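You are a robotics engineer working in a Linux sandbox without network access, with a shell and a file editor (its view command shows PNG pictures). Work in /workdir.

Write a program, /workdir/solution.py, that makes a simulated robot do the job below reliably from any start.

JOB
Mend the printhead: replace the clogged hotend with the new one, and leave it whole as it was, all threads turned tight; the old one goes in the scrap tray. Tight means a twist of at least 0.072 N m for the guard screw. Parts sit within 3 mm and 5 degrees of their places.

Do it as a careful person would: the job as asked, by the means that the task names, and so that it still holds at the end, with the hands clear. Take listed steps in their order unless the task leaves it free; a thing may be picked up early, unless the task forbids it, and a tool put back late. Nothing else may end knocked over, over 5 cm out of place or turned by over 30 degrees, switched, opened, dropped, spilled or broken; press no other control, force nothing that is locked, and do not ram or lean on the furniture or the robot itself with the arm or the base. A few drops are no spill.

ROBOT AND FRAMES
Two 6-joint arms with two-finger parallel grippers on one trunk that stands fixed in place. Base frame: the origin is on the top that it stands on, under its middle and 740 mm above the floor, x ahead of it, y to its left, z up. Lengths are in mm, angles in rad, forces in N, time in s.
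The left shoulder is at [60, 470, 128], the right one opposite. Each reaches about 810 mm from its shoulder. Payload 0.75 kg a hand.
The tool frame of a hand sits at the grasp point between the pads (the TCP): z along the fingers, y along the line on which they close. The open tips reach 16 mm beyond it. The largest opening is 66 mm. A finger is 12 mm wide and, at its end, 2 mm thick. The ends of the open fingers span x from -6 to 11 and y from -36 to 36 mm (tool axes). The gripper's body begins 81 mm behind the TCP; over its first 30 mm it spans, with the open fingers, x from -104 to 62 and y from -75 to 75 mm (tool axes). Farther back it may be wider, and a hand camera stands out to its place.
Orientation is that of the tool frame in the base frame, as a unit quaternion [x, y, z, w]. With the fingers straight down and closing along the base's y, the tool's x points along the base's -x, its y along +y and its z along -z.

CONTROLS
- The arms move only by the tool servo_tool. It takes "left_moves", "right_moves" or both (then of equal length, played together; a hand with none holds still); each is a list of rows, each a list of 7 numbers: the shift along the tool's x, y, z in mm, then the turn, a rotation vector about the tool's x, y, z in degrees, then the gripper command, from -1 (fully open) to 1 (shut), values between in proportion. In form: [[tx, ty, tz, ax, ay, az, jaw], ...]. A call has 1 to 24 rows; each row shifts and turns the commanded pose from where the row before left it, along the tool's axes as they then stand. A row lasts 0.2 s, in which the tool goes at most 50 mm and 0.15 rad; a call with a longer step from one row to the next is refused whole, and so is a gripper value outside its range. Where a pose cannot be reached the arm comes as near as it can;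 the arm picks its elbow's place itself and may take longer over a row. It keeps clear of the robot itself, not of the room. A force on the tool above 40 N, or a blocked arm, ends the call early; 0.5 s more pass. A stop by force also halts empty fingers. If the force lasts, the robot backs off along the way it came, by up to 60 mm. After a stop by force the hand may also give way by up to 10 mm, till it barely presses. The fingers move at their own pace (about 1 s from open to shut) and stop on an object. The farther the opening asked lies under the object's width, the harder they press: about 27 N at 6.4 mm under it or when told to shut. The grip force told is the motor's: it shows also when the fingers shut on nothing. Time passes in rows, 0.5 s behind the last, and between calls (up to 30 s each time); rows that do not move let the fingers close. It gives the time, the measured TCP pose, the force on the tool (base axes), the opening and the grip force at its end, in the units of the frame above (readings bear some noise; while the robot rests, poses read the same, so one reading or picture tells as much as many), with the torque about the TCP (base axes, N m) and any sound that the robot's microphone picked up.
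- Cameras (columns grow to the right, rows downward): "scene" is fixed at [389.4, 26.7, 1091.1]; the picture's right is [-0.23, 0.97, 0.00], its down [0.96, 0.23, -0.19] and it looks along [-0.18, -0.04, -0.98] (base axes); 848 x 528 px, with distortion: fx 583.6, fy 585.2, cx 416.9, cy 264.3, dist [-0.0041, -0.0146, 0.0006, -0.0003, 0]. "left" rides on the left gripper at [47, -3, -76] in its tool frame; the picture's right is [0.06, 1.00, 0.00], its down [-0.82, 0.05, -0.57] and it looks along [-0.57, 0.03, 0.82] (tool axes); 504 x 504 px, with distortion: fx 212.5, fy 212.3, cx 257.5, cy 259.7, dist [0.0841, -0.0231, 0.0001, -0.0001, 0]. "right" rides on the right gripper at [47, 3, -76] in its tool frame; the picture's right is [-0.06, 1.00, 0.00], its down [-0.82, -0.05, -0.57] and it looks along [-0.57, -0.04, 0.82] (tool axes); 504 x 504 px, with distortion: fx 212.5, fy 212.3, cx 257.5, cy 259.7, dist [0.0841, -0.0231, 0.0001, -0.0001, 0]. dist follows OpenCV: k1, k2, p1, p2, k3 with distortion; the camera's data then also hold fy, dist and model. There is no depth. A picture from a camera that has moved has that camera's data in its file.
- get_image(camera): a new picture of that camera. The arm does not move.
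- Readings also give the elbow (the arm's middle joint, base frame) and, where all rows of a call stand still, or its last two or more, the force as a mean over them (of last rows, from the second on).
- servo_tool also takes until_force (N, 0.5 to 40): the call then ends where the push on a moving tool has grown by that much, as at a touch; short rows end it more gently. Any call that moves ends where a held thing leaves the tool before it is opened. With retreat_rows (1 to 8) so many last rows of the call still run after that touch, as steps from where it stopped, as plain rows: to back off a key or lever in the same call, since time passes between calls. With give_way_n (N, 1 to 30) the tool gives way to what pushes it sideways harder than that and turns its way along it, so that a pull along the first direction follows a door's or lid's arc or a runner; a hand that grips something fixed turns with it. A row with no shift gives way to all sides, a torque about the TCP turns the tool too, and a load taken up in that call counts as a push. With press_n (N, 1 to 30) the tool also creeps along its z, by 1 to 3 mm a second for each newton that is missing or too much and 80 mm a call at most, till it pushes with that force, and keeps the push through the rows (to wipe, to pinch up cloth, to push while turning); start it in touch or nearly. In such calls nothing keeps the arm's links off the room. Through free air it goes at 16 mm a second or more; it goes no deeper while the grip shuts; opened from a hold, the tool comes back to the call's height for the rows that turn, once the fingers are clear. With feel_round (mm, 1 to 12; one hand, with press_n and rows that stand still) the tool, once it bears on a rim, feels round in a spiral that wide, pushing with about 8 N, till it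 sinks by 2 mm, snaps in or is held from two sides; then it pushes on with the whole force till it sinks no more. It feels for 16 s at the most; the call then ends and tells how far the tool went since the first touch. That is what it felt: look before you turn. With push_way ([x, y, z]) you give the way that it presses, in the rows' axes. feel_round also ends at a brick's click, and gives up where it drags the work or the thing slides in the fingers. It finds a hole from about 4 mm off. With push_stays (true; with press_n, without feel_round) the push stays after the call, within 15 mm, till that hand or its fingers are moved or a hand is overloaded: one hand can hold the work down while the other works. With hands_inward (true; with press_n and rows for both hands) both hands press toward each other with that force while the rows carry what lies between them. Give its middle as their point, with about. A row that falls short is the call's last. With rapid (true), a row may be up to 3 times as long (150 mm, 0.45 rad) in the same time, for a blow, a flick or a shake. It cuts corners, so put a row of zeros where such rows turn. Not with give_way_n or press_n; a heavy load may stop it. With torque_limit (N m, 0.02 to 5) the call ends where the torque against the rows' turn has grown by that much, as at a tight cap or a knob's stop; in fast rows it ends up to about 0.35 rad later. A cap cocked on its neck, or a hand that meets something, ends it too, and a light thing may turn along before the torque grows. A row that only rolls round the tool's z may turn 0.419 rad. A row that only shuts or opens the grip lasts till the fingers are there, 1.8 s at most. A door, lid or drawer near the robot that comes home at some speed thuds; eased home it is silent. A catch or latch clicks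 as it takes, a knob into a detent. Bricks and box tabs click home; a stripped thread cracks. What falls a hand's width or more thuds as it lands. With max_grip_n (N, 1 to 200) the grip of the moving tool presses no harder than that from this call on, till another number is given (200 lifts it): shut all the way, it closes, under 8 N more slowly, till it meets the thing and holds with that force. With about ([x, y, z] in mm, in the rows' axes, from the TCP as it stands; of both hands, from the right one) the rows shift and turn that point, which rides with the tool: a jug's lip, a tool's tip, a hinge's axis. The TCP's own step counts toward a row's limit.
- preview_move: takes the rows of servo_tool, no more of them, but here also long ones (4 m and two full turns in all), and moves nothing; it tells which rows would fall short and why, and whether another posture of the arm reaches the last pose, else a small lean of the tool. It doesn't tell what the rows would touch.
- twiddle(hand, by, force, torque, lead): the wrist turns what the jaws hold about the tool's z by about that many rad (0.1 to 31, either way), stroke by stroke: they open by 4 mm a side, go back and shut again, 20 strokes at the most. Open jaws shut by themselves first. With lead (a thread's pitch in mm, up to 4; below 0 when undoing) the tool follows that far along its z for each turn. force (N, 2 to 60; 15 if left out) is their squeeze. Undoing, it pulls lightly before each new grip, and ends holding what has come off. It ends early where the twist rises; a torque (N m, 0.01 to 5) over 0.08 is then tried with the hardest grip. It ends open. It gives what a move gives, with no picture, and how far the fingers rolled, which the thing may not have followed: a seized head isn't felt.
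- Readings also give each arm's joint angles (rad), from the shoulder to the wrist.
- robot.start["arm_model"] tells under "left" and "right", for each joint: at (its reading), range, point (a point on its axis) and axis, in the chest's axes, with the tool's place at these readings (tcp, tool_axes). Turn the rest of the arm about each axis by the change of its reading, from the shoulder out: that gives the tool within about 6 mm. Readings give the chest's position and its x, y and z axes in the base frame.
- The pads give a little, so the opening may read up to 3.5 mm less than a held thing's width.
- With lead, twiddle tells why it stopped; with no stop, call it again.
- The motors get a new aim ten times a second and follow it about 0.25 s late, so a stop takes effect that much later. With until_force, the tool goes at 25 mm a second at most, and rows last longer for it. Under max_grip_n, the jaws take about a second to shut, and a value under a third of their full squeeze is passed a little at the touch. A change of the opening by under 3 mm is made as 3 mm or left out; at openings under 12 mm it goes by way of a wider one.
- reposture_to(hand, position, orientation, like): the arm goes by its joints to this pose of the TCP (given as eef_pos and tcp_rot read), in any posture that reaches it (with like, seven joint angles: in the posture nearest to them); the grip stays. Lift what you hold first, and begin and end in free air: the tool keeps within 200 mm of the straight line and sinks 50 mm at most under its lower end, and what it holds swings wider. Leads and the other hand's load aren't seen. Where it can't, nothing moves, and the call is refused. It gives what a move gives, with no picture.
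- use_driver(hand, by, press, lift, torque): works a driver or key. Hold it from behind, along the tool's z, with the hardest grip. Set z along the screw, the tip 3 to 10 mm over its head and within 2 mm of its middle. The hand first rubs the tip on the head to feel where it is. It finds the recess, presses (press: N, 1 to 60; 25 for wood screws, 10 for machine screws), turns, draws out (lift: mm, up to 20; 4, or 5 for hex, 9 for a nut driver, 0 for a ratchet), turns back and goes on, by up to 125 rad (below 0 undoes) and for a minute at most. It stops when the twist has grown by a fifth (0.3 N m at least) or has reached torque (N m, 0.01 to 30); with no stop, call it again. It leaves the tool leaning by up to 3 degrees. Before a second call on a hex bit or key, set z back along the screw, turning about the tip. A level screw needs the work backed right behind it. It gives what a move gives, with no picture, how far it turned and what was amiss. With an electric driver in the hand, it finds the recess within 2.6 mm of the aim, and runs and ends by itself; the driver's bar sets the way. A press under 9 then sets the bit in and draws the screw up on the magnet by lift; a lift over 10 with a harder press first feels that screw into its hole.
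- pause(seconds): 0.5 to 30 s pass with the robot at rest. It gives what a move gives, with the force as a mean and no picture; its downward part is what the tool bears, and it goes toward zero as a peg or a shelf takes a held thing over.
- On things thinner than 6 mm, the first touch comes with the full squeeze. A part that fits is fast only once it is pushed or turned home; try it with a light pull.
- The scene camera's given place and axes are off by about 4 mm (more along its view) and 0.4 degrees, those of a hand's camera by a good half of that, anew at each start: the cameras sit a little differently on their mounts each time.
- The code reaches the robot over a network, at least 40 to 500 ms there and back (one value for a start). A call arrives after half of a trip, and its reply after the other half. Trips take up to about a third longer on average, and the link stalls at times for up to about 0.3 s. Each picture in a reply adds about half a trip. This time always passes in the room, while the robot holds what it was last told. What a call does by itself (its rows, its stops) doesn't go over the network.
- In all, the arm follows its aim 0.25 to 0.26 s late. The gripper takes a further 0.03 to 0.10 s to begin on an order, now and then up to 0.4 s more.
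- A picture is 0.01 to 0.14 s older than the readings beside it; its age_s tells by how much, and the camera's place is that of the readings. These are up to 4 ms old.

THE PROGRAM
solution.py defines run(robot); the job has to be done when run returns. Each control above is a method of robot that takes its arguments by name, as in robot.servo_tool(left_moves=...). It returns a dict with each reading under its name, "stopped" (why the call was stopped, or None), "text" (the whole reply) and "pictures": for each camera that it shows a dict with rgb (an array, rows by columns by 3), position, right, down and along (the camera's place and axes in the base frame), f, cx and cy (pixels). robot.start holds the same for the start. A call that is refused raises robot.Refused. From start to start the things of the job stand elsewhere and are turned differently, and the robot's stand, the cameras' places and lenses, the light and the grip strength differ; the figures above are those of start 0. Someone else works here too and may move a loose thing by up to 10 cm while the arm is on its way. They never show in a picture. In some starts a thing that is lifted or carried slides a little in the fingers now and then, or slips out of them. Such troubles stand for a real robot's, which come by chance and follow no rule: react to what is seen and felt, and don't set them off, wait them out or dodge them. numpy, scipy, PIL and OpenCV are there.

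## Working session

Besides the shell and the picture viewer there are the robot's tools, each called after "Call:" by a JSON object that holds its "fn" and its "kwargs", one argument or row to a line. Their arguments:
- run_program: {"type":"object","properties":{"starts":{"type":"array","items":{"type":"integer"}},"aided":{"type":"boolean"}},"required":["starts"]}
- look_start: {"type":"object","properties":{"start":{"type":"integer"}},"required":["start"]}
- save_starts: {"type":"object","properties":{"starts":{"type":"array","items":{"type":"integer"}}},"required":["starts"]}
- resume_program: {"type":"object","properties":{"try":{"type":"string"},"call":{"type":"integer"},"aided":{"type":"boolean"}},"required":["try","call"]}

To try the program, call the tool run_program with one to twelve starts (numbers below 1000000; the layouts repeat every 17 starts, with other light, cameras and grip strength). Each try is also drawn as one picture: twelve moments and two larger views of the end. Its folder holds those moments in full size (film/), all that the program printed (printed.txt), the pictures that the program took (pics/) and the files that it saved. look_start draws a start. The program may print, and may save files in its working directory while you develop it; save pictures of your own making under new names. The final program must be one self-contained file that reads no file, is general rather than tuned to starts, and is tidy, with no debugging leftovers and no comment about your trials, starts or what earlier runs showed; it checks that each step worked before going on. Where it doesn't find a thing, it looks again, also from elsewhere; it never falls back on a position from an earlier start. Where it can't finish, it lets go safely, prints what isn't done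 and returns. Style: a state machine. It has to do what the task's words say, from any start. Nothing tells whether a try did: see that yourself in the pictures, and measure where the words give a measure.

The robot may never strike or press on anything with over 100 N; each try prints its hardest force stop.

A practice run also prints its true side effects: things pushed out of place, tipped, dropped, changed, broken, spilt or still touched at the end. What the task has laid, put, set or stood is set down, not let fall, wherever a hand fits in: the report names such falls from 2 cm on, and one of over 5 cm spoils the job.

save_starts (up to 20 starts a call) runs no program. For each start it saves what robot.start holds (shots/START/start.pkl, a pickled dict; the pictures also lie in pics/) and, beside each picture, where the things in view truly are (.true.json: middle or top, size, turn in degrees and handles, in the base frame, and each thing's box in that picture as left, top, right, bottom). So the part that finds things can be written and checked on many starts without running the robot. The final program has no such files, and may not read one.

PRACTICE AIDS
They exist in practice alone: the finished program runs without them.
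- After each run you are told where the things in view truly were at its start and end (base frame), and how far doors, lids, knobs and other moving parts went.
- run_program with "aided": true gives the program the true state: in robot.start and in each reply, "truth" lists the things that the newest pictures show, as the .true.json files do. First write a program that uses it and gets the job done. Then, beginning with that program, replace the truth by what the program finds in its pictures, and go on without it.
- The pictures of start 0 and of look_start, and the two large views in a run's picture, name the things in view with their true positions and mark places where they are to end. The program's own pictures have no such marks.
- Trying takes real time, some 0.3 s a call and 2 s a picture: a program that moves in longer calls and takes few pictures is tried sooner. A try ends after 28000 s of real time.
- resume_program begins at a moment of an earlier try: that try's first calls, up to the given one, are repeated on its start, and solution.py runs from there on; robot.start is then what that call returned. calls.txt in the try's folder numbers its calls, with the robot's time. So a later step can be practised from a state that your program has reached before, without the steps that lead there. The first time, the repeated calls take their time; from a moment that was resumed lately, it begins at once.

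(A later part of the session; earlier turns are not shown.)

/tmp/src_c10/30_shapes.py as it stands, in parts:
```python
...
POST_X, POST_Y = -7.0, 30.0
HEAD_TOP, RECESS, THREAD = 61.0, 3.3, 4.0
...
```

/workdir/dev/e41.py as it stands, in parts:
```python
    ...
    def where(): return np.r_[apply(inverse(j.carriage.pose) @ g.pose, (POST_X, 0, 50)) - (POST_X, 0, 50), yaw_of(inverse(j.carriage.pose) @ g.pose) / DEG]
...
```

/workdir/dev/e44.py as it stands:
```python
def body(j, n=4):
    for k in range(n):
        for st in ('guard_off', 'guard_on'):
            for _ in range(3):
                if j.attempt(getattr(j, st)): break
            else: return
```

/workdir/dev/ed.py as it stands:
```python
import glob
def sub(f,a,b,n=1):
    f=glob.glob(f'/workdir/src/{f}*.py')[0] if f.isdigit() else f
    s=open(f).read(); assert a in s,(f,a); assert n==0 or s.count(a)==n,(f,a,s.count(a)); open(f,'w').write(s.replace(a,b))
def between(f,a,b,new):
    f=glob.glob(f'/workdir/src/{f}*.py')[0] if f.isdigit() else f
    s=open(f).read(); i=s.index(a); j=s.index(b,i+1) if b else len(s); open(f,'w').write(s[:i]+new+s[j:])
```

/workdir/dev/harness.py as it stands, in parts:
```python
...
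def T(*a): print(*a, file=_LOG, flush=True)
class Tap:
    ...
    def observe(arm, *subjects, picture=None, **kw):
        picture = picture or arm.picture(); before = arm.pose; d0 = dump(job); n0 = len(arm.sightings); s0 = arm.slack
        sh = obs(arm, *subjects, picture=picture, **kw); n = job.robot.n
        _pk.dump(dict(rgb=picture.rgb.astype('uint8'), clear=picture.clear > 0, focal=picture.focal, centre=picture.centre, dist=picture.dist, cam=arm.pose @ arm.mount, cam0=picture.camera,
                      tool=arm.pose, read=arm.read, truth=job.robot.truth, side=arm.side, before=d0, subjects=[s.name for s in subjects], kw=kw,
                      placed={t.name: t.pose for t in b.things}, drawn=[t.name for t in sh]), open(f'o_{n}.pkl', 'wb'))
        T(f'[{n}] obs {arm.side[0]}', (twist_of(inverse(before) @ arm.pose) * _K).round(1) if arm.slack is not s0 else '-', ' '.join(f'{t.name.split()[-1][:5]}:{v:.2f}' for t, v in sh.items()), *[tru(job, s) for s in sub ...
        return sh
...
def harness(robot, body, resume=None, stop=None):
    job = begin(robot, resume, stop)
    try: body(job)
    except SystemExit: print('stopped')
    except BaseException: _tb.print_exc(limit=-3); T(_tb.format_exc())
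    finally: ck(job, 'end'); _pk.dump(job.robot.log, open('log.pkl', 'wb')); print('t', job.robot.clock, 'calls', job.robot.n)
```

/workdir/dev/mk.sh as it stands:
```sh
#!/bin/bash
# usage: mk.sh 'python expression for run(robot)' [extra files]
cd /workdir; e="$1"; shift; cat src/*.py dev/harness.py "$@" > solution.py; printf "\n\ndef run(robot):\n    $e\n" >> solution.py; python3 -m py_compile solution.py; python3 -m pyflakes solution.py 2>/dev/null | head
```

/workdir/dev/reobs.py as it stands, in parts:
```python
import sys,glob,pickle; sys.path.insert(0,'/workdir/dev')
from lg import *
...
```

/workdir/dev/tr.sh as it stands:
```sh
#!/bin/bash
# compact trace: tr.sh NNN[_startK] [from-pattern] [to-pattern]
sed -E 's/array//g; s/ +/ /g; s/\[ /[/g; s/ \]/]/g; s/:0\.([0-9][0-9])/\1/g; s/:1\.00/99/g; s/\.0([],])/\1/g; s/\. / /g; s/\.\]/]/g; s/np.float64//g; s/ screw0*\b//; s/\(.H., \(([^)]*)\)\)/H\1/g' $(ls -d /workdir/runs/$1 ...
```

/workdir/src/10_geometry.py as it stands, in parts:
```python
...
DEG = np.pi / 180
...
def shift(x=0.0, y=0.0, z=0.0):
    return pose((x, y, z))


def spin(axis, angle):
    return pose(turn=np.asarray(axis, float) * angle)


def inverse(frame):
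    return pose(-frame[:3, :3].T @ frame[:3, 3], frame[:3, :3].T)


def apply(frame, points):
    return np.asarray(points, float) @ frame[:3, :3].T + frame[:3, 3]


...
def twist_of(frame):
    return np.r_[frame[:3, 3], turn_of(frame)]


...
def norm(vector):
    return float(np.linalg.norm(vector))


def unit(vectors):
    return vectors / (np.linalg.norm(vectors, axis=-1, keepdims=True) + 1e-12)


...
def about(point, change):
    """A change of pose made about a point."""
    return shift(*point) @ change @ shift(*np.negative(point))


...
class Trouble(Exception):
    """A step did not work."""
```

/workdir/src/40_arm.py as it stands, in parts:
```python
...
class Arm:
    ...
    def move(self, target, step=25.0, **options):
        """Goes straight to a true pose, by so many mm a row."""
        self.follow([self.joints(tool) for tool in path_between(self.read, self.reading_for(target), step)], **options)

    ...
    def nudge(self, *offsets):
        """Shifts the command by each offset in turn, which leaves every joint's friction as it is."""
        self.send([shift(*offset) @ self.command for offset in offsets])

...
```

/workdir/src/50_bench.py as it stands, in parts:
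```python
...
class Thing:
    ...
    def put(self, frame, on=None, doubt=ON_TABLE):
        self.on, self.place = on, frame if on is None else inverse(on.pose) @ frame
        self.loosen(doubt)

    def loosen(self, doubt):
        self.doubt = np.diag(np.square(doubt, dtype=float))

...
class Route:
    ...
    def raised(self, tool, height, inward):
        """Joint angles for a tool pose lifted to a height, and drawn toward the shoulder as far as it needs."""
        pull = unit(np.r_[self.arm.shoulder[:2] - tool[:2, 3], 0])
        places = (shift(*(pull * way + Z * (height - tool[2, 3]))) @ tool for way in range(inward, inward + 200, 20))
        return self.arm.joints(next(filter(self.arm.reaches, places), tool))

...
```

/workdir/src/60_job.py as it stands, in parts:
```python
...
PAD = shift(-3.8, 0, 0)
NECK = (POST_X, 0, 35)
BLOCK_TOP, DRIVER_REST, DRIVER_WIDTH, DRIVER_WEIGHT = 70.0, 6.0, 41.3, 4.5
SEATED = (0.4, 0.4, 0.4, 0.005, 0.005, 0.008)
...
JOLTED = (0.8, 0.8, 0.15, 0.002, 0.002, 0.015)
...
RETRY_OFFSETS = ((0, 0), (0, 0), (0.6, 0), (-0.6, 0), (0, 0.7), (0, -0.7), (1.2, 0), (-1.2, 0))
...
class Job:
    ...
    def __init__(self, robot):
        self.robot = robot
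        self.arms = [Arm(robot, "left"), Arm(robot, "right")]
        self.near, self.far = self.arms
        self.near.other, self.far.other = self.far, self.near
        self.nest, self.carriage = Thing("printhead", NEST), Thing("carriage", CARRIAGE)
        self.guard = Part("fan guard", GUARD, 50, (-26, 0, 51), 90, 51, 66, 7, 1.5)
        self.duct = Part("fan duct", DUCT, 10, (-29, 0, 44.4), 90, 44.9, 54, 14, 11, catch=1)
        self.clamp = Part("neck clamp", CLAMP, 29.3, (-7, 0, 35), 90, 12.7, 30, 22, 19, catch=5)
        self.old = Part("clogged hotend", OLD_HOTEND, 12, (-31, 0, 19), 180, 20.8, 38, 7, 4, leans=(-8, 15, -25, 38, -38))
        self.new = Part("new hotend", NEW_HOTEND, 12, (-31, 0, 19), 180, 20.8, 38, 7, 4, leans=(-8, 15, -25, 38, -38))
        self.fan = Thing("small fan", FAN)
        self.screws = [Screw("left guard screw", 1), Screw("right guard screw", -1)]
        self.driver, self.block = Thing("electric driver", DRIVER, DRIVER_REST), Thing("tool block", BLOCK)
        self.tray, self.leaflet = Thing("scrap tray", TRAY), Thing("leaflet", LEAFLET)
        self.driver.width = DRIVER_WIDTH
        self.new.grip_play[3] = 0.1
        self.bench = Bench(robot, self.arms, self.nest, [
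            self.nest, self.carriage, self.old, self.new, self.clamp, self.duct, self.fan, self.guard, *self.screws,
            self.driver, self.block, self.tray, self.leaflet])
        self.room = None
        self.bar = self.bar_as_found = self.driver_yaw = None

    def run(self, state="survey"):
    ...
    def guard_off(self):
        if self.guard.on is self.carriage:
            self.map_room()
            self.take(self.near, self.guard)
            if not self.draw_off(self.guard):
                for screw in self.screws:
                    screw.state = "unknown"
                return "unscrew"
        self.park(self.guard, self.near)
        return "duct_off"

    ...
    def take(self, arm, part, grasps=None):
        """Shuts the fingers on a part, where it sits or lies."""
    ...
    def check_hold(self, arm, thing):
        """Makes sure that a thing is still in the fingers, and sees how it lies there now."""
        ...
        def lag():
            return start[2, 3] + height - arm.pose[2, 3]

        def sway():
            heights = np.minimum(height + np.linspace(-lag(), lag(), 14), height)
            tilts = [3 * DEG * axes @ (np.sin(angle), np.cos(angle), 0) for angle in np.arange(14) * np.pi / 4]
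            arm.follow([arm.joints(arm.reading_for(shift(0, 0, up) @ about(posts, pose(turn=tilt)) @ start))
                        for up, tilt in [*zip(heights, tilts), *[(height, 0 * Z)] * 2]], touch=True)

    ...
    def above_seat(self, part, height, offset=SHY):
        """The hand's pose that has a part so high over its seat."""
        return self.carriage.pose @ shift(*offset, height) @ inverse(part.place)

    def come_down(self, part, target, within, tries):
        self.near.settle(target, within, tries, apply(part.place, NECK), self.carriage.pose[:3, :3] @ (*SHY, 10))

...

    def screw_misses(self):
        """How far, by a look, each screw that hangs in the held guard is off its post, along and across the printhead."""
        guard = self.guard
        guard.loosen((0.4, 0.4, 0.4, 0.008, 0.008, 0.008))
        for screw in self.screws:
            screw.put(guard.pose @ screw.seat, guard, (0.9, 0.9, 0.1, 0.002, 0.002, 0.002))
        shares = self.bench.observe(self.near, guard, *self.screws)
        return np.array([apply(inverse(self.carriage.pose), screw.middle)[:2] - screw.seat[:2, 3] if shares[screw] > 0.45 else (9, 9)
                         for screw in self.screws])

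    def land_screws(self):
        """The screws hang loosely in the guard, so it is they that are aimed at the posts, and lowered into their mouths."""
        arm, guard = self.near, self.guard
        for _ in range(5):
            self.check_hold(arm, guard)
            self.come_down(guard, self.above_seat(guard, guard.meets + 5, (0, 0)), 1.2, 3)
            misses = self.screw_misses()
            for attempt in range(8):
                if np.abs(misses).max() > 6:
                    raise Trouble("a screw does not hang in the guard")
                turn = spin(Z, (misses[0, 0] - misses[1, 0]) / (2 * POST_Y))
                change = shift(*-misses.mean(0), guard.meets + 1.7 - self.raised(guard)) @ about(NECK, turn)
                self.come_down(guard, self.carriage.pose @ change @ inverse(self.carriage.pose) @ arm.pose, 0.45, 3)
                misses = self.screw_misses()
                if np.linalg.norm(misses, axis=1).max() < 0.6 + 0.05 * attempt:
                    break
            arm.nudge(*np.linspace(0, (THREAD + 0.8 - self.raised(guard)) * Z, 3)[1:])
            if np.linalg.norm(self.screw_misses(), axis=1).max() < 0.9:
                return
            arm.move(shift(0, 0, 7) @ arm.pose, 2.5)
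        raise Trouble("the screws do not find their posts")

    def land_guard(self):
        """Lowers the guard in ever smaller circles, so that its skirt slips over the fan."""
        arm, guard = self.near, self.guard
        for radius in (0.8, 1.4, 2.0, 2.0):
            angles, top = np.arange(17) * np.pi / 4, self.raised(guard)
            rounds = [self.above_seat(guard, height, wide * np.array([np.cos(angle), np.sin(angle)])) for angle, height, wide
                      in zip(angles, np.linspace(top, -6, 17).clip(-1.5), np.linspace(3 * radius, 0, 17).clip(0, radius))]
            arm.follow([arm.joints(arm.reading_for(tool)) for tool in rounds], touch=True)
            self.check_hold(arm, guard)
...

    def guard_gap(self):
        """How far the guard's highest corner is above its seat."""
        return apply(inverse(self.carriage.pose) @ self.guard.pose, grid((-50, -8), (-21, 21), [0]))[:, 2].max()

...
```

```bash
cd /workdir && cat dev/harness.py && ls -la --time-style=full-iso runs | tail -14
```

```text
# ---- development harness
import pickle as _pk, glob as _glob, time as _time, traceback as _tb
np.set_printoptions(suppress=True, linewidth=220, precision=2)
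_K = np.array([1, 1, 1, 1 / DEG, 1 / DEG, 1 / DEG])
from builtins import print
_LOG = open('trace.txt', 'w')
def T(*a): print(*a, file=_LOG, flush=True)
class Tap:
    def __init__(s, r): s._r = r; s.start = r.start; s.Refused = r.Refused; s.log = []; s.n = 0; s.truth = {}; s.clock = 0
    def __getattr__(s, k):
        f = getattr(s._r, k)
        def g(**kw):
            r = f(**kw); s.n += 1; s.clock = r.get('clock', s.clock)
            if 'truth' in r: s.truth = r['truth']
            if r.get('heard') or r.get('stopped'): T(f'[{s.n}] !!', r.get('heard'), r.get('stopped'))
            s.log.append((s.n, k, kw, {a: b for a, b in r.items() if a not in ('pictures', 'text')})); return r
        return g
_TRUE = {'fan guard': ('fan guard', (-26, 0, 53.5)), 'fan duct': ('fan duct', (-26, 0, 29)), 'neck clamp': ('neck clamp', (-7, 0, 34.5)), 'new hotend': ('new hotend', (-32, 0, 23)),
         'clogged hotend': ('clogged hotend', (-32, 0, 23)), 'carriage': ('printhead carriage', (0, 0, 30)), 'electric driver': ('electric cross screwdriver shaft', (0, 0, 0)),
         'tool block': ('tool block', (0, 42.5, 35)), 'scrap tray': ('scrap tray', (0, 0, 13)), 'small fan': ('small fan', (-29, 0, 49))}
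def tru(job, th):
    n, p = _TRUE.get(th.name, (None, None))
    for t in job.robot.truth or []:
        if t['name'] == n and ('pivot' if 'shaft' in n else 'centre') in t:
            c = np.array(t['pivot' if 'shaft' in n else 'centre'], float)
            return f' est{apply(th.pose, p).round(1)} true{c} y{(yaw_of(th.pose)/DEG-90+180)%360-180:.1f}/{t.get("yaw")} t{tilt_of(th.pose)/DEG:.1f}/{t.get("tilt", t.get("axis"))}'
    return ''
def scr(job): return [(t['centre'], t['yaw'], t['tilt']) for t in job.robot.truth or [] if t['name'] == 'guard screw']
def rel(job):
    c = [t['centre'] for t in job.robot.truth or [] if t['name'] == 'printhead carriage']; c = np.array(c[0]) * (1, 1, 0) if c else 0
    return ' | '.join('%d %d %d y%d t%d' % (*(t['centre'] - c), t['yaw'], t['tilt']) for t in job.robot.truth or [] if t['name'] in ('small fan', 'fan guard', 'guard screw'))
def dump(job):
    ref = lambda o: None if o is None else ('arm', o.side) if isinstance(o, Arm) else ('thing', o.name)
    return dict(n=job.robot.n, near=job.near.side, arms=[{k: v for k, v in a.__dict__.items() if k not in ('robot', 'reply', 'other')} for a in job.arms],
                things={t.name: dict(on=ref(t.on), place=t.place, doubt=t.doubt, state=getattr(t, 'state', None)) for t in job.bench.all},
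                job={k: v for k, v in job.__dict__.items() if k in ('bar', 'bar_as_found', 'driver_yaw')}, room=job.room and job.room.map, scene=job.bench.scene_change)
def undump(job, d, reply):
    job.robot.n = d['n']; arms = {a.side: a for a in job.arms}; th = {t.name: t for t in job.bench.all}
    for a, v in zip(job.arms, d['arms']):
        a.__dict__.update(v); a.trim = np.zeros(3); a.robot = job.robot
        if reply:
            a.note(reply); assert norm(a.read[:3, 3] - v['read'][:3, 3]) < 5, 'replay differs from the checkpoint'
    job.near = arms[d['near']]; job.far = [a for a in job.arms if a is not job.near][0]
    for n, v in d['things'].items():
        t = th[n]; t.place, t.doubt = v['place'], v['doubt']; t.on = v['on'] and (arms if v['on'][0] == 'arm' else th)[v['on'][1]]
        if v['state']: t.state = v['state']
    job.__dict__.update(d['job']); job.driver_yaw = job.driver_yaw if 'driver_home' not in d['job'] or d['job']['driver_home'] is None else yaw_of(d['job']['driver_home']); job.room = Room.__new__(Room); job.room.map = d['room']; job.bench.scene_change = d['scene']
def ck(job, name):
    T(f'=== {name} call {job.robot.n} t={job.robot.clock:.0f}'); _pk.dump(dump(job), open(f'ck_{job.robot.n}.pkl', 'wb'))
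def instrument(job, stop=None):
    global print
    if getattr(print, '__name__', '') != 'both':
        plain = print
        def both(*a, file=None, **k):
            plain(*a, file=file, **k)
            if file is None: plain(f'[{job.robot.n}] ##', *a, file=_LOG, flush=True)
        print = both
    b = job.bench; obs = b.observe
    def observe(arm, *subjects, picture=None, **kw):
        picture = picture or arm.picture(); before = arm.pose; d0 = dump(job); n0 = len(arm.sightings); s0 = arm.slack
        sh = obs(arm, *subjects, picture=picture, **kw); n = job.robot.n
        _pk.dump(dict(rgb=picture.rgb.astype('uint8'), clear=picture.clear > 0, focal=picture.focal, centre=picture.centre, dist=picture.dist, cam=arm.pose @ arm.mount, cam0=picture.camera,
                      tool=arm.pose, read=arm.read, truth=job.robot.truth, side=arm.side, before=d0, subjects=[s.name for s in subjects], kw=kw,
                      placed={t.name: t.pose for t in b.things}, drawn=[t.name for t in sh]), open(f'o_{n}.pkl', 'wb'))
        T(f'[{n}] obs {arm.side[0]}', (twist_of(inverse(before) @ arm.pose) * _K).round(1) if arm.slack is not s0 else '-', ' '.join(f'{t.name.split()[-1][:5]}:{v:.2f}' for t, v in sh.items()), *[tru(job, s) for s in subjects], *[('H', apply(inverse(job.carriage.pose), s.pose[:3, 3] if s is job.driver else s.middle).round(1)) for s in subjects if norm(s.middle - job.nest.middle) < 250], *([scr(job)] if any(isinstance(s, Screw) for s in subjects) else []))
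        return sh
    b.observe = observe; sp = b.spot
    def spot(thing, *a, **kw):
        r = sp(thing, *a, **kw); T(f'[{job.robot.n}] spot', thing.name, r and (thing.pose[:2, 3].round(), round(yaw_of(thing.pose) / DEG)), tru(job, thing) if r else ''); return r
    b.spot = spot
    for name in [k for k in vars(Job) if not k.startswith('_') and callable(vars(Job)[k]) and k not in ('run', 'over', 'raised', 'above_seat', 'come_down', 'attempt', 'on_guides', 'in_tray', 'grasp_for', 'check_hold', 'read_bar')]:
        def wrapd(f=getattr(job, name), name=name):
            def g(*a, **kw):
                if f.__func__.__code__.co_argcount == 1 and name not in ('map_room', 'look_round', 'draw_bit', 'inspect_guard', 'screw_misses', 'land_screws', 'land_guard', 'guard_gap', 'seat_carriage', 'place_in_tray'): ck(job, name)
                elif name not in ('carriage_lifted', 'screw_misses', 'guard_gap'): T(f'[{job.robot.n}] t={job.robot.clock:.0f} >', name, *[getattr(x, 'name', getattr(x, 'side', '')) for x in a])
                if name == stop: raise SystemExit
                r = f(*a, **kw)
                if name in ('set_bit', 'run_driver', 'draw_bit', 'draw_off', 'lower'): T('   ->', name, r, *([scr(job)] if a and a[0] is job.guard or name == 'draw_bit' else []), *(['bit %.1f' % job.bit_height] if 'bit' in name or 'driver' in name else []))
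                if name == 'carriage_lifted' and r: T(f'[{job.robot.n}]   -> lifted', (twist_of(job.carriage.place) * _K).round(1), tru(job, job.carriage))
                if name in ('screw_misses', 'guard_gap'): T('   ->', name, np.round(r, 1).tolist(), 'h %.1f' % job.raised(job.guard), rel(job))
                if name == 'inspect_guard': T('   ->', [(round(s.height, 1), s.state) for s in job.screws], scr(job))
                return r
            return g
        setattr(job, name, wrapd())
def begin(robot, resume=None, stop=None):
    robot = Tap(robot)
    if resume:
        run_, call = resume; folder = sorted(_glob.glob(f'/workdir/runs/{run_}*'))[0]; d = _pk.load(open(f'{folder}/ck_{call}.pkl', 'rb'))
        reply = robot.start if 'left_eef_pos' in robot.start else robot._r.pause(seconds=0.5)
        robot.start = _pk.load(open(f'{folder}/start.pkl' if _glob.glob(f'{folder}/start.pkl') else f'/workdir/shots/{folder.split("start")[-1]}/start.pkl', 'rb')); _pk.dump(robot.start, open('start.pkl', 'wb')); job = Job(robot); undump(job, d, reply)
        if reply is not robot._r.start: robot.n += 1
        for a in job.arms:
            if hasattr(a, 'given_mount'): a.lag[:, 0] = JOINT_SAG; a.lag_doubt = np.tile(np.diag([0.004, 0.001]) ** 2, (6, 1, 1)); del a.given_mount; a.hold()
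    else: job = Job(robot); _pk.dump(robot.start, open('start.pkl', 'wb'))
    instrument(job, stop); return job
def harness(robot, body, resume=None, stop=None):
    job = begin(robot, resume, stop)
    try: body(job)
    except SystemExit: print('stopped')
    except BaseException: _tb.print_exc(limit=-3); T(_tb.format_exc())
    finally: ck(job, 'end'); _pk.dump(job.robot.log, open('log.pkl', 'wb')); print('t', job.robot.clock, 'calls', job.robot.n)
drwxr-xr-x  4 agent agent  4096 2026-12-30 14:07:53.155042305 +0000 066_start11
drwxr-xr-x  4 agent agent  4096 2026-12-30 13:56:13.143016720 +0000 066_start4
drwxr-xr-x  4 agent agent  4096 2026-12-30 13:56:13.663016739 +0000 066_start5
drwxr-xr-x  4 agent agent  4096 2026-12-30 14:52:38.287140444 +0000 067_start1
drwxr-xr-x  4 agent agent 12288 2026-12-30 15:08:20.215174871 +0000 067_start11
drwxr-xr-x  4 agent agent  4096 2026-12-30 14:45:17.255124325 +0000 067_start4
drwxr-xr-x  4 agent agent 12288 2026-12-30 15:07:38.655173352 +0000 067_start5
drwxr-xr-x  4 agent agent  4096 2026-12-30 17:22:39.043469415 +0000 068_start11
drwxr-xr-x  4 agent agent  4096 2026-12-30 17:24:07.951472664 +0000 069_start11
drwxr-xr-x  4 agent agent  4096 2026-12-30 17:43:56.359516099 +0000 070_start11
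drwxr-xr-x  4 agent agent  4096 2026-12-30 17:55:54.067542331 +0000 071_start11
drwxr-xr-x  4 agent agent  4096 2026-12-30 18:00:10.911551719 +0000 072_start11
drwxr-xr-x  4 agent agent  4096 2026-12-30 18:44:05.351648005 +0000 073_start11
drwxr-xr-x  4 agent agent  4096 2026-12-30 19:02:44.195688898 +0000 074_start11
```

```bash
cd /workdir && cp -r src /tmp/src_c11 && cat > /tmp/e1.py <<'EOF'
import sys; sys.path.insert(0,'/workdir/dev')
from ed import *
between('60','    def screw_misses(self):','    def guard_gap(self):','''    def screw_misses(self):
        """How far, by a look, each screw that hangs in the held guard is off its post, along and across the printhead.

        What the same look gave while the screws still stood in their posts is taken off.
        """
        guard = self.guard
        guard.loosen((0.4, 0.4, 0.4, 0.008, 0.008, 0.008))
        self.carriage.doubt = self.carriage.doubt + np.diag(JOLTED) ** 2 / 4
        proud = shift(0, 0, max(0, THREAD - self.raised(guard)))
        for screw in self.screws:
            screw.put(guard.pose @ screw.seat @ proud, guard, (0.9, 0.9, 0.1, 0.002, 0.002, 0.002))
        shares = self.bench.observe(self.near, guard, *self.screws)
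        misses = np.array([apply(inverse(self.carriage.pose), screw.middle)[:2] - screw.seat[:2, 3] for screw in self.screws])
        misses[[shares[screw] < 0.45 for screw in self.screws]] = 9
        return misses - self.screw_bias.get(self.guard_side, 0)

    @property
    def guard_side(self):
        """1 if the camera of the hand that holds the guard is over the left screw, else -1."""
        return int(np.sign(self.guard.place[0, 1]))

    def note_screws(self):
        """Notes where the screws seem to be, from the hand that has just lifted the guard up to their heads."""
        self.screw_bias = {}
        misses = self.screw_misses()
        self.screw_bias = {self.guard_side: np.where(np.abs(misses) < 2, misses, 0)}

    def land_screws(self):
        """The screws hang loosely in the guard, so it is they that are aimed at the posts, and lowered into their mouths."""
        arm, guard = self.near, self.guard
        weights = 0.5 + 0.15 * self.guard_side * np.array([1, -1])
        for offset in RETRY_OFFSETS:
            self.check_hold(arm, guard)
            self.come_down(guard, self.above_seat(guard, guard.meets + 4, (0, 0)), 1.2, 3)
            misses = self.screw_misses() - offset
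            for attempt in range(5):
                if np.abs(misses).max() > 6:
                    raise Trouble("a screw does not hang in the guard")
                turn = spin(Z, 0.7 * (misses[0, 0] - misses[1, 0]) / (2 * POST_Y))
                change = shift(*-weights @ misses, guard.meets + 1.7 - self.raised(guard)) @ about(NECK, turn)
                self.come_down(guard, self.carriage.pose @ change @ inverse(self.carriage.pose) @ arm.pose, 0.45, 3)
                misses = self.screw_misses() - offset
                if np.linalg.norm(misses, axis=1).max() < 0.65 + 0.1 * attempt:
                    break
            arm.nudge(*np.linspace(0, (THREAD + 0.8 - self.raised(guard)) * Z, 3)[1:])
            if np.linalg.norm(self.screw_misses(), axis=1).max() < 0.9:
                return
            arm.move(shift(0, 0, 6) @ arm.pose, 2.5)
        raise Trouble("the screws do not find their posts")

    def land_guard(self):
        """Dips a corner of the guard's skirt beside the loose fan, draws it against the fan, and lowers the rest."""
        arm, guard = self.near, self.guard
        for side in (1, -1, 1, -1):
            corner = np.array([1, side, 0])
            for height, out, dip in ((5.6, 1.5, 0), (5.0, 1.5, 5), (4.8, -1.5, 5), (2.5, -1.5, 1), (-1, 0, 0)):
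                tilted = shift(*(out * corner + height * Z)) @ about(SKIRT, spin(unit(np.cross(Z, corner)), dip * DEG))
                arm.move(self.carriage.pose @ tilted @ inverse(guard.place), 2.5, touch=True)
                T('   land', height, out, dip, (twist_of(shift(*np.negative(SKIRT)) @ inverse(self.carriage.pose) @ guard.pose @ shift(*SKIRT)) * _K).round(1))
            self.check_hold(arm, guard)
            if self.guard_gap() < 2:
                return

''')
sub('60','NECK = (POST_X, 0, 35)\n','NECK, SKIRT = (POST_X, 0, 35), (-29, 0, 52)\n')
sub('60','        self.room = None\n','        self.room = None\n        self.screw_bias = {}\n')
sub('60','''            for _ in range(3):
                if part.catch and lag() > 2.3:
                    sway()
''','''            if part is self.guard and height < part.meets:
                self.note_screws()
            for _ in range(3):
                if part.catch and lag() > 2.3:
                    sway()
''')
sub('dev/harness.py',"('bar', 'bar_as_found', 'driver_yaw')","('bar', 'bar_as_found', 'driver_yaw', 'screw_bias')")
sub('dev/harness.py',"'screw_misses', 'land_screws',","'screw_misses', 'note_screws', 'land_screws',")
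EOF
python3 /tmp/e1.py && dev/mk.sh "harness(robot, body, resume=('067_start11',176))" dev/e44.py
```

```text
(no output)
```

```bash
cd /workdir && cat > /tmp/e1.py <<'EOF'
import sys; sys.path.insert(0,'/workdir/dev')
from ed import *
sub('60','if part is self.guard and height < part.meets:','if part is self.guard and not self.screw_bias:')
sub('60','''        self.screw_bias = {}
        misses = self.screw_misses()
''','''        misses = self.screw_misses()
''')
sub('60','''            self.take(self.near, self.guard)
            if not self.draw_off''','''            self.take(self.near, self.guard)
            self.screw_bias = {}
            if not self.draw_off''')
EOF
python3 /tmp/e1.py && dev/mk.sh "harness(robot, body, resume=('067_start11',176))" dev/e44.py
```

```text
(no output)
```

Call:
{"fn": "resume_program", "kwargs": {
  "try": "067_start11",
  "call": 176,
  "aided": true
}}

```text
start 11: the program ran to its end; ended at 1021 s after 713 calls; force stops 0; side effects: ph guard is still touched; picture: runs/075_start11/film.png
truly, at the start (base frame, mm): new hotend middle [158.0, -55.0, 11.0], turned 68.0 degrees; neck clamp middle [131.0, 70.0, 35.0], turned -90.0 degrees; fan duct middle [112.0, 70.0, 29.0], turned -90.0 degrees; small fan middle [109.0, 70.0, 49.0], turned -90.0 degrees; fan guard middle [112.0, 70.0, 53.0], turned -90.0 degrees; guard screw middle [131.0, 100.0, 54.0], turned -90.0 degrees; guard screw middle [131.0, 40.0, 54.0], turned -90.0 degrees; clogged hotend middle [106.0, 70.0, 23.0], turned -90.0 degrees; scrap tray top [81.0, -241.0, 4.0], turned -46.0 degrees; leaflet middle [439.0, 102.0, 133.0], turned -83.0 degrees; cross screwdriver middle [248.0, -239.0, 101.0], turned -101.0 degrees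; electric cross screwdriver middle [233.0, -321.0, 159.0], turned -101.0 degrees; tool block middle [240.0, -280.0, 35.0], turned -101.0 degrees; printhead carriage middle [138.0, 70.0, 30.0], turned -90.0 degrees; scrap tray middle [81.0, -241.0, 13.0], turned -46.0 degrees; screw block middle [-2.0, 240.0, 7.0], turned -90.0 degrees
truly, at the end (base frame, mm): new hotend middle [158.0, -55.0, 11.0], turned 68.0 degrees; neck clamp middle [131.0, 71.0, 35.0], turned -90.0 degrees; fan duct middle [112.0, 71.0, 29.0], turned -91.0 degrees; small fan middle [109.0, 71.0, 49.0], turned -91.0 degrees; fan guard middle [127.0, 256.0, 322.0], turned -74.0 degrees; guard screw middle [138.0, 290.0, 321.0], turned -82.0 degrees; guard screw middle [155.0, 232.0, 322.0], turned 32.0 degrees; clogged hotend middle [106.0, 71.0, 23.0], turned -91.0 degrees; scrap tray top [81.0, -241.0, 4.0], turned -46.0 degrees; electric cross screwdriver middle [233.0, -324.0, 159.0], turned -116.0 degrees; cross screwdriver middle [248.0, -239.0, 101.0], turned -101.0 degrees; way bar (green end pushed in: it drives in; red: o middle [237.0, -325.0, 108.0], slid to -5.0 (shut -5.0, open 5.0); electric cross screwdriver shaft middle [232.0, -322.0, 55.0], turned to 11316.1 degrees (shut 0.0, open 360.0); tool block middle [240.0, -280.0, 35.0], turned -101.0 degrees; scrap tray middle [81.0, -241.0, 13.0], turned -46.0 degrees; screw block middle [-2.0, 240.0, 7.0], turned -90.0 degrees
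truly, parts that move: way bar (green end pushed in: it drives in; red: o slides from -5 (shut) to 5 (open) mm: -5 at the start, -5 to -5 on the way, -5 at the end; electric cross screwdriver shaft turns from 0 (shut) to 360 (open) degrees: 11316.1 at the start, 11316.1 to 11316.1 on the way, 11316.1 at the end
Trouble: the screws do not find their posts
Trouble: the fan guard does not sit right
Trouble: the screws do not find their posts
t 1020.6 calls 889
```

```bash
cd /workdir && dev/tr.sh 075_start11 | grep -E '^===|->|##|!!|land' | cut -c1-190 | head -130
```

```text
=== guard_off call 178 t=259
 -> screw_misses [[0.6, 1], [0.6, 0.3]] h 1.9 -29 0 49 y-90 t0 | -26 0 56 y-90 t0 | -7 30 58 y-102 t0 | -7 -30 58 y-15 t0
 -> draw_off True [([131, 100, 70], -102, 1), ([131, 39, 69], -18, 1)]
=== guard_on call 223 t=311
[240] t=330 > land_screws
 -> screw_misses [[0.5, -1.4], [1, -0.4]] h 10.6 -29 0 49 y-90 t0 | -25 0 64 y-90 t1 | -6 29 65 y-102 t1 | -6 -31 64 y-18 t1
 -> screw_misses [[0.2, -1.4], [-0.1, -0.2]] h 8.3 -29 0 49 y-90 t0 | -26 0 62 y-90 t1 | -7 29 63 y-102 t1 | -7 -31 62 y-18 t1
 -> screw_misses [[-0.3, 0.3], [-0.6, 1.3]] h 8.1 -29 0 49 y-90 t0 | -27 2 62 y-90 t1 | -7 31 62 y-103 t1 | -7 -29 61 y-18 t1
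 -> screw_misses [[-0.8, -0.5], [-0.1, -0.2]] h 8.3 -29 1 49 y-90 t0 | -27 0 62 y-90 t1 | -8 30 63 y-102 t1 | -7 -30 62 y-18 t1
 -> screw_misses [[-0.3, -0.5], [-0.3, 0.1]] h 8.8 -29 1 49 y-90 t0 | -27 1 63 y-90 t2 | -8 30 64 y-102 t2 | -7 -30 62 y-18 t2
 -> screw_misses [[-0.4, -0.3], [-0.2, -0.3]] h 4.0 -29 1 49 y-90 t0 | -27 1 58 y-90 t1 | -7 30 58 y-102 t0 | -7 -30 58 y-18 t0
[267] t=358 > land_guard
 land 5.6 1.5 0 [1.2 1 3.8 0.3 0.3 -0.3]
 land 5.0 1.5 5 [0.5 1.2 3 -3.2 3.4 -0.2]
 land 4.8 -1.5 5 [-0.2 0 4 -3.3 3.5 0.5]
 land 2.5 -1.5 1 [-0.8 -0.8 0.5 -0.6 0.7 0.1]
 land -1 0 0 [-0.4 -1.3 0.2 -0.3 0.1 0.2]
 -> guard_gap 0.5 h 0.2 -30 -1 49 y-90 t0 | -27 -1 54 y-89 t0 | -7 30 58 y-102 t0 | -8 -30 58 y-17 t0
 -> guard_gap 0.7 h 0.7 -30 -1 49 y-89 t0 | -27 -1 54 y-89 t0 | -7 30 58 y-102 t0 | -8 -30 58 y-17 t0
 -> [((4.0), 'loose'), ((3.5), 'loose')] [([131, 100, 58], -102, 0), ([130, 40, 58], -17, 0)]
=== guard_off call 287 t=382
 -> screw_misses [[0, 0.9], [-0.5, 1.2]] h 4.3 -30 0 49 y-91 t0 | -27 0 58 y-91 t0 | -7 30 58 y-102 t0 | -8 -30 58 y-18 t0
 -> draw_off True [([132, 101, 73], -102, 0), ([131, 40, 73], -19, 0)]
=== guard_on call 325 t=423
[341] t=440 > land_screws
 -> screw_misses [[-0.9, -0.1], [-0.7, -0.5]] h 11.6 -30 0 49 y-91 t0 | -27 0 65 y-90 t0 | -9 31 66 y-103 t0 | -9 -30 65 y-19 t0
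 -> screw_misses [[0.1, -0.6], [0, -1]] h 7.7 -30 0 49 y-91 t0 | -26 -1 62 y-91 t1 | -8 30 62 y-103 t1 | -8 -30 61 y-19 t1
 -> screw_misses [[0.1, 0.7], [1.6, -0.9]] h 8.3 -30 0 49 y-91 t0 | -26 1 62 y-91 t1 | -8 31 63 y-103 t1 | -7 -30 62 y-19 t1
 -> screw_misses [[0.7, 0.3], [0.9, -1.4]] h 7.8 -30 0 49 y-91 t0 | -26 1 62 y-92 t1 | -7 31 62 y-104 t1 | -8 -31 61 y-21 t1
 -> screw_misses [[-0.5, 1.7], [-0.7, 0]] h 9.5 -30 0 49 y-91 t0 | -28 2 63 y-92 t1 | -8 32 64 y-104 t1 | -9 -29 63 y-21 t1
 -> screw_misses [[-0.4, 0.3], [-0.1, -1.3]] h 7.8 -30 0 49 y-91 t0 | -27 1 62 y-92 t1 | -8 31 62 y-104 t1 | -9 -31 61 y-20 t1
 -> screw_misses [[0.8, -0.3], [1.1, -0.9]] h 4.2 -30 1 49 y-91 t0 | -26 1 58 y-92 t0 | -7 30 58 y-72 t0 | -7 -30 58 y-20 t0
 -> screw_misses [[-0.4, -1.4], [1.8, -1.8]] h 11.3 -30 0 49 y-90 t0 | -26 0 65 y-90 t0 | -8 29 65 y-71 t0 | -7 -31 66 y-22 t0
 -> screw_misses [[0.7, 0.9], [1.4, 0.5]] h 8.0 -30 0 49 y-90 t0 | -26 3 62 y-91 t1 | -7 32 62 y-72 t1 | -7 -29 63 y-23 t1
 -> screw_misses [[-0.6, 0.8], [-0.5, 0.4]] h 7.7 -30 0 49 y-90 t0 | -28 3 61 y-92 t1 | -8 31 61 y-73 t1 | -9 -29 62 y-24 t1
 -> screw_misses [[0.5, -0.4], [0.1, -0.7]] h 8.7 -30 0 49 y-90 t0 | -27 1 62 y-92 t2 | -7 30 62 y-73 t2 | -8 -30 64 y-24 t2
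 -> screw_misses [[0.9, -0.4], [0.8, -0.6]] h 4.7 -30 0 49 y-91 t1 | -26 2 58 y-92 t2 | -7 30 58 y-73 t0 | -8 -30 60 y-22 t1
 -> screw_misses [[-1.4, -0.9], [0.4, -1]] h 12.2 -29 0 49 y-91 t0 | -28 1 66 y-90 t0 | -10 30 66 y-70 t0 | -8 -30 67 y-19 t0
 -> screw_misses [[-0.2, 0.2], [0.6, 0]] h 9.2 -29 0 49 y-91 t0 | -27 2 63 y-91 t1 | -8 31 63 y-71 t1 | -8 -29 64 y-20 t1
 -> screw_misses [[1, -0.9], [0.9, -0.9]] h 7.5 -29 0 49 y-91 t0 | -26 1 61 y-92 t1 | -7 30 61 y-72 t1 | -8 -30 62 y-21 t1
 -> screw_misses [[1.4, 0.7], [1.6, 0.6]] h 7.7 -29 0 49 y-91 t0 | -25 3 61 y-91 t2 | -7 31 61 y-72 t2 | -7 -29 63 y-20 t2
 -> screw_misses [[1.2, 0.5], [1.3, 0.4]] h 8.6 -29 0 49 y-91 t0 | -26 2 62 y-91 t2 | -7 31 62 y-72 t2 | -7 -29 64 y-20 t2
 -> screw_misses [[1.2, -0.5], [1.2, -0.6]] h 4.7 -29 0 49 y-91 t0 | -26 2 58 y-92 t2 | -7 30 58 y-75 t0 | -7 -30 60 y-19 t2
 -> screw_misses [[0.2, -1.7], [1.6, -2.4]] h 11.0 -29 0 49 y-90 t0 | -27 -1 65 y-90 t1 | -8 29 65 y-72 t1 | -7 -32 66 y-18 t1
 -> screw_misses [[-0.4, 1.1], [0.1, 0.4]] h 8.8 -29 0 49 y-90 t0 | -28 3 62 y-91 t1 | -9 32 63 y-73 t1 | -9 -29 64 y-19 t1
 -> screw_misses [[-0.7, -0.2], [-1, -0.4]] h 7.9 -29 0 49 y-90 t0 | -28 2 61 y-91 t2 | -9 30 62 y-74 t2 | -10 -30 63 y-19 t2
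 -> screw_misses [[0.9, -0.5], [-0.1, -1.5]] h 4.5 -29 0 49 y-90 t0 | -28 2 58 y-91 t2 | -7 30 58 y-70 t0 | -9 -30 61 y-19 t4
 -> screw_misses [[1, 0.1], [1.8, -0.2]] h 11.4 -29 0 49 y-90 t0 | -27 2 65 y-90 t1 | -7 31 65 y-68 t1 | -7 -29 66 y-18 t1
 -> screw_misses [[0.2, 1.8], [0.7, 1.5]] h 6.8 -29 0 49 y-90 t0 | -28 4 61 y-90 t1 | -8 33 61 y-69 t1 | -8 -27 61 y-19 t1
 -> screw_misses [[0.2, 0.8], [-0.1, 0.5]] h 7.1 -29 0 49 y-90 t0 | -28 3 61 y-91 t2 | -8 31 61 y-69 t2 | -9 -29 62 y-19 t2
 -> screw_misses [[1.1, -0.2], [-0.4, 0.3]] h 5.8 -29 1 49 y-90 t0 | -28 2 59 y-92 t2 | -7 31 59 y-79 t2 | -9 -29 61 y-22 t2
 -> screw_misses [[0.2, -1.7], [1.8, -1.5]] h 11.2 -29 1 49 y-90 t0 | -27 0 65 y-90 t1 | -8 29 65 y-72 t1 | -7 -31 66 y-20 t1
 -> screw_misses [[-0.3, -4.2], [4, -3.9]] h 9.3 -29 1 49 y-90 t0 | -26 1 63 y-91 t1 | -6 30 63 y-73 t1 | -7 -30 64 y-21 t1
 -> screw_misses [[-1, -1.5], [0.4, -1.3]] h 8.4 -29 1 49 y-90 t0 | -28 5 62 y-94 t1 | -7 33 62 y-76 t1 | -10 -27 63 y-24 t1
 -> screw_misses [[-0, -0.5], [0.2, -0.1]] h 8.9 -29 1 49 y-90 t0 | -27 6 63 y-95 t2 | -6 34 62 y-77 t2 | -10 -26 64 y-25 t2
 -> screw_misses [[1.8, 3], [-0.7, 0.6]] h 4.7 -29 1 49 y-90 t0 | -27 7 58 y-95 t2 | -5 36 60 y-75 t21 | -11 -25 60 y-24 t11
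 -> screw_misses [[1.6, -0.5], [1.1, -1.7]] h 10.5 -29 1 49 y-90 t0 | -26 4 64 y-94 t1 | -4 33 64 y-77 t1 | -10 -27 65 y-24 t1
 -> screw_misses [[1, 0.4], [0.9, -0.5]] h 8.5 -29 1 49 y-90 t0 | -26 5 62 y-94 t1 | -4 35 62 y-77 t1 | -10 -26 63 y-24 t1
 -> screw_misses [[2.4, 0.7], [1.2, -0.5]] h 3.8 -29 1 49 y-90 t0 | -26 5 58 y-94 t1 | -4 35 61 y-77 t4 | -10 -25 61 y-24 t10
 -> screw_misses [[1.3, 0.4], [0.4, 0.3]] h 11.1 -29 1 49 y-90 t0 | -26 5 65 y-94 t1 | -4 35 65 y-77 t1 | -10 -25 66 y-25 t1
 -> screw_misses [[-0.7, -0.3], [-1.2, -0.6]] h 8.1 -29 1 49 y-90 t0 | -28 4 62 y-94 t1 | -7 34 62 y-76 t1 | -12 -26 63 y-24 t1
 -> screw_misses [[-0.2, -0.5], [-1.2, -0.6]] h 4.7 -29 1 49 y-90 t0 | -28 4 59 y-94 t1 | -7 34 61 y-76 t1 | -12 -26 59 y-24 t1
[524] ## Trouble: the screws do not find their posts
=== recover call 524 t=636
=== guard_on call 533 t=645
[537] t=652 > land_screws
 -> screw_misses [[0.6, -0.3], [0.6, -0.3]] h 10.9 -29 1 49 y-90 t0 | -26 4 65 y-94 t1 | -5 34 65 y-77 t1 | -10 -26 65 y-23 t1
 -> screw_misses [[0.1, 0.6], [0.2, 0.3]] h 7.8 -29 1 49 y-90 t0 | -27 5 62 y-94 t1 | -5 35 62 y-77 t1 | -11 -25 62 y-23 t1
 -> screw_misses [[1.7, 1.3], [0.9, -0.5]] h 4.1 -29 1 49 y-90 t0 | -27 5 58 y-94 t1 | -5 35 61 y-76 t5 | -10 -25 61 y-23 t5
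 -> screw_misses [[0.4, 0.7], [0.2, 0.3]] h 9.6 -29 1 49 y-90 t0 | -27 5 63 y-93 t0 | -5 35 64 y-76 t0 | -11 -25 64 y-23 t0
 -> screw_misses [[0.1, 0.2], [-0.6, -0.3]] h 6.7 -29 1 49 y-90 t0 | -28 5 60 y-93 t1 | -6 34 61 y-76 t1 | -11 -26 61 y-23 t1
 -> screw_misses [[0.2, -0.3], [0.5, -1]] h 5.2 -29 1 49 y-90 t0 | -27 4 59 y-93 t0 | -6 34 61 y-76 t1 | -11 -26 60 y-23 t6
 -> screw_misses [[1.4, 0.2], [1.1, 0.3]] h 8.8 -29 1 49 y-90 t0 | -26 5 63 y-94 t1 | -4 35 63 y-76 t1 | -10 -25 63 y-24 t1
 -> screw_misses [[0.4, 1], [0.5, 0.9]] h 8.1 -29 1 49 y-90 t0 | -27 6 62 y-93 t2 | -5 35 62 y-76 t2 | -10 -24 63 y-24 t2
 -> screw_misses [[0.7, 0.6], [0.5, 0.6]] h 7.8 -29 1 49 y-90 t0 | -27 5 61 y-93 t3 | -5 35 61 y-76 t3 | -10 -25 63 y-24 t3
 -> screw_misses [[0.2, -0.1], [0.6, 0.7]] h 4.9 -29 1 49 y-90 t0 | -27 5 58 y-93 t3 | -5 35 61 y-76 t5 | -10 -25 61 y-24 t4
 -> screw_misses [[1.3, 1.2], [0.5, -0]] h 10.3 -29 1 49 y-90 t0 | -27 6 64 y-94 t1 | -5 35 64 y-77 t1 | -10 -24 65 y-24 t1
 -> screw_misses [[-0.6, 1.2], [-0.7, 0.4]] h 8.0 -29 1 49 y-90 t0 | -28 5 62 y-93 t1 | -7 35 61 y-76 t1 | -12 -25 63 y-24 t1
 -> screw_misses [[-0.2, 0.1], [-0.3, -0.3]] h 8.2 -29 1 49 y-90 t0 | -28 4 62 y-93 t2 | -6 34 61 y-76 t2 | -11 -26 63 y-23 t2
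 -> screw_misses [[0.3, -0.4], [-0.1, 0.2]] h 3.9 -29 1 49 y-90 t0 | -28 5 58 y-93 t2 | -6 34 61 y-76 t0 | -11 -25 60 y-23 t10
[605] t=722 > land_guard
 land 5.6 1.5 0 [2.2 0.8 7.3 -0.6 -0.1 0]
 land 5.0 1.5 5 [3.5 0.4 5.5 -4.1 3.4 0.2]
 land 4.8 -1.5 5 [-1.1 -2.1 5.8 -4 3.4 -0.2]
 land 2.5 -1.5 1 [-1.3 -1.8 4 -1.1 0.8 -0.1]
 land -1 0 0 [-0.2 -2.7 3.1 -1.1 -0 -0.2]
 -> guard_gap 3.8 h 3.4 -29 1 49 y-90 t0 | -27 2 57 y-94 t1 | -7 30 58 y-83 t0 | -11 -29 61 y-26 t0
 land 5.6 1.5 0 [0 -2.4 4.8 -0.7 0.1 -0.3]
 land 5.0 1.5 5 [0.2 -2.3 5.9 2.8 3.6 -0.3]
 land 4.8 -1.5 5 [0.6 0.8 6 3 3.7 -0]
 land 2.5 -1.5 1 [0.6 0.4 3.6 0.2 0.6 -0.2]
 land -1 0 0 [1 -0.7 3.3 -0.6 0.1 0]
 -> guard_gap 3.3 h 3.0 -29 0 49 y-91 t0 | -26 4 57 y-94 t1 | -5 34 61 y-115 t10 | -10 -26 58 y-5 t6
 land 5.6 1.5 0 [0.9 1.7 5 -0.4 0.3 -0]
 land 5.0 1.5 5 [3.2 1.1 5.5 -4 3.5 -0]
 land 4.8 -1.5 5 [-0.1 -2 6.1 -3.9 3.6 -0.3]
 land 2.5 -1.5 1 [-0.4 -2.1 3.9 -1.2 0.8 -0.2]
 land -1 0 0 [0.8 -1.5 3.2 -0.6 -0 -0]
 -> guard_gap 3.5 h 3.1 -28 1 49 y-90 t0 | -25 4 57 y-94 t1 | -5 33 61 y-114 t0 | -9 -27 61 y-5 t0
 land 5.6 1.5 0 [2 -1.9 6.5 -0.3 0.1 -0.2]
 land 5.0 1.5 5 [3.8 -2.1 6.2 2.8 3.6 -0.2]
 land 4.8 -1.5 5 [1.5 -1.8 6.1 2.3 3.4 -0]
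 land 2.5 -1.5 1 [1.9 -2.2 3.2 -0.6 0.6 -0]
 land -1 0 0 [2 -2.6 3 -0.9 -0 0]
 -> guard_gap 3.2 h 3.1 -28 0 49 y-90 t0 | -24 2 57 y-94 t1 | -5 32 61 y-113 t6 | -7 -30 58 y10 t0
[640] ## Trouble: the fan guard does not sit right
=== recover call 640 t=755
=== guard_on call 651 t=765
 -> draw_off True [([136, 101, 74], -113, 3), ([133, 40, 77], 12, 3)]
[677] t=794 > land_screws
 -> screw_misses [[-0.6, -0.7], [0.7, -1.9]] h 11.0 -28 1 49 y-90 t0 | -26 0 65 y-90 t0 | -7 30 65 y-110 t0 | -7 -31 65 y15 t0
 -> screw_misses [[-0.3, 0.3], [-0.2, -1]] h 6.9 -28 1 49 y-90 t0 | -26 2 61 y-91 t1 | -7 31 61 y-111 t1 | -8 -30 61 y14 t1
 -> screw_misses [[-0.1, 1], [0.1, -0.5]] h 9.0 -28 1 49 y-90 t0 | -26 2 63 y-92 t1 | -7 32 63 y-111 t1 | -7 -29 63 y14 t1
 -> screw_misses [[1.3, -0.1], [1, -1.4]] h 9.2 -28 1 49 y-90 t0 | -25 2 63 y-92 t1 | -6 31 64 y-112 t1 | -7 -30 63 y14 t1
 -> screw_misses [[0.6, 1.7], [0.3, 0.4]] h 8.3 -28 1 49 y-90 t0 | -26 3 62 y-92 t1 | -6 33 63 y-111 t1 | -7 -28 62 y14 t1
 -> screw_misses [[-1.6, 0.9], [-1.2, -0.5]] h 7.4 -28 1 49 y-90 t0 | -28 2 61 y-91 t1 | -9 32 62 y-111 t1 | -9 -29 61 y15 t1
 -> screw_misses [[-0.3, -0.4], [0.4, -1.8]] h 5.5 -28 1 49 y-90 t0 | -27 2 59 y-91 t1 | -8 31 61 y-111 t6 | -8 -29 61 y15 t6
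 -> screw_misses [[-0.6, -1.1], [0.8, -1.1]] h 10.6 -28 1 49 y-90 t0 | -27 1 64 y-90 t1 | -8 30 65 y-110 t1 | -7 -30 65 y20 t1
 -> screw_misses [[0.6, -0.7], [1.2, -0.8]] h 8.9 -28 1 49 y-90 t0 | -26 2 63 y-91 t1 | -7 30 63 y-110 t1 | -7 -29 63 y19 t1
 -> screw_misses [[1.6, 0.6], [1.5, 0.5]] h 8.3 -28 1 49 y-90 t0 | -26 3 62 y-91 t1 | -6 32 63 y-111 t1 | -7 -28 63 y19 t1
 -> screw_misses [[-0.1, 0.5], [-0.1, 0.4]] h 8.3 -28 1 49 y-90 t0 | -27 3 62 y-91 t1 | -7 32 63 y-111 t1 | -8 -28 63 y19 t1
 -> screw_misses [[0.2, 1.4], [0.1, -0.1]] h 5.1 -28 1 49 y-90 t0 | -27 4 59 y-91 t1 | -7 32 61 y-111 t2 | -8 -28 61 y19 t0
 -> screw_misses [[0.7, -0.7], [1.4, -0.8]] h 11.7 -28 1 49 y-90 t0 | -26 1 66 y-90 t1 | -7 31 66 y-109 t1 | -7 -29 66 y20 t1
 -> screw_misses [[0.4, -0.3], [0.7, -0.3]] h 8.4 -28 1 49 y-90 t0 | -27 2 62 y-91 t1 | -7 31 63 y-109 t1 | -7 -29 63 y19 t1
 -> screw_misses [[0.8, -0.4], [1.3, -0.8]] h 5.2 -28 1 49 y-90 t0 | -26 2 59 y-91 t1 | -7 31 60 y-110 t1 | -7 -29 60 y18 t1
 -> screw_misses [[1, -0.7], [2.1, -1]] h 12.1 -28 1 49 y-90 t0 | -26 2 66 y-90 t0 | -7 30 67 y-108 t0 | -6 -30 67 y19 t0
 -> screw_misses [[0, 1.6], [0.5, 1.4]] h 7.7 -28 1 49 y-90 t0 | -27 4 62 y-91 t1 | -8 33 62 y-109 t1 | -8 -27 62 y18 t1
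 -> screw_misses [[-0.3, -0.1], [0.2, -0.3]] h 9.3 -28 1 49 y-90 t0 | -28 2 63 y-91 t1 | -8 31 64 y-109 t1 | -8 -29 64 y18 t1
 -> screw_misses [[0.6, 0.6], [1.1, 0.5]] h 6.4 -28 1 49 y-90 t0 | -27 3 60 y-91 t1 | -7 32 61 y-109 t1 | -7 -28 61 y18 t1
 -> screw_misses [[-0.4, -1.2], [-0.1, -1.4]] h 7.8 -28 1 49 y-90 t0 | -28 1 62 y-91 t1 | -8 30 62 y-109 t1 | -8 -30 62 y18 t1
```

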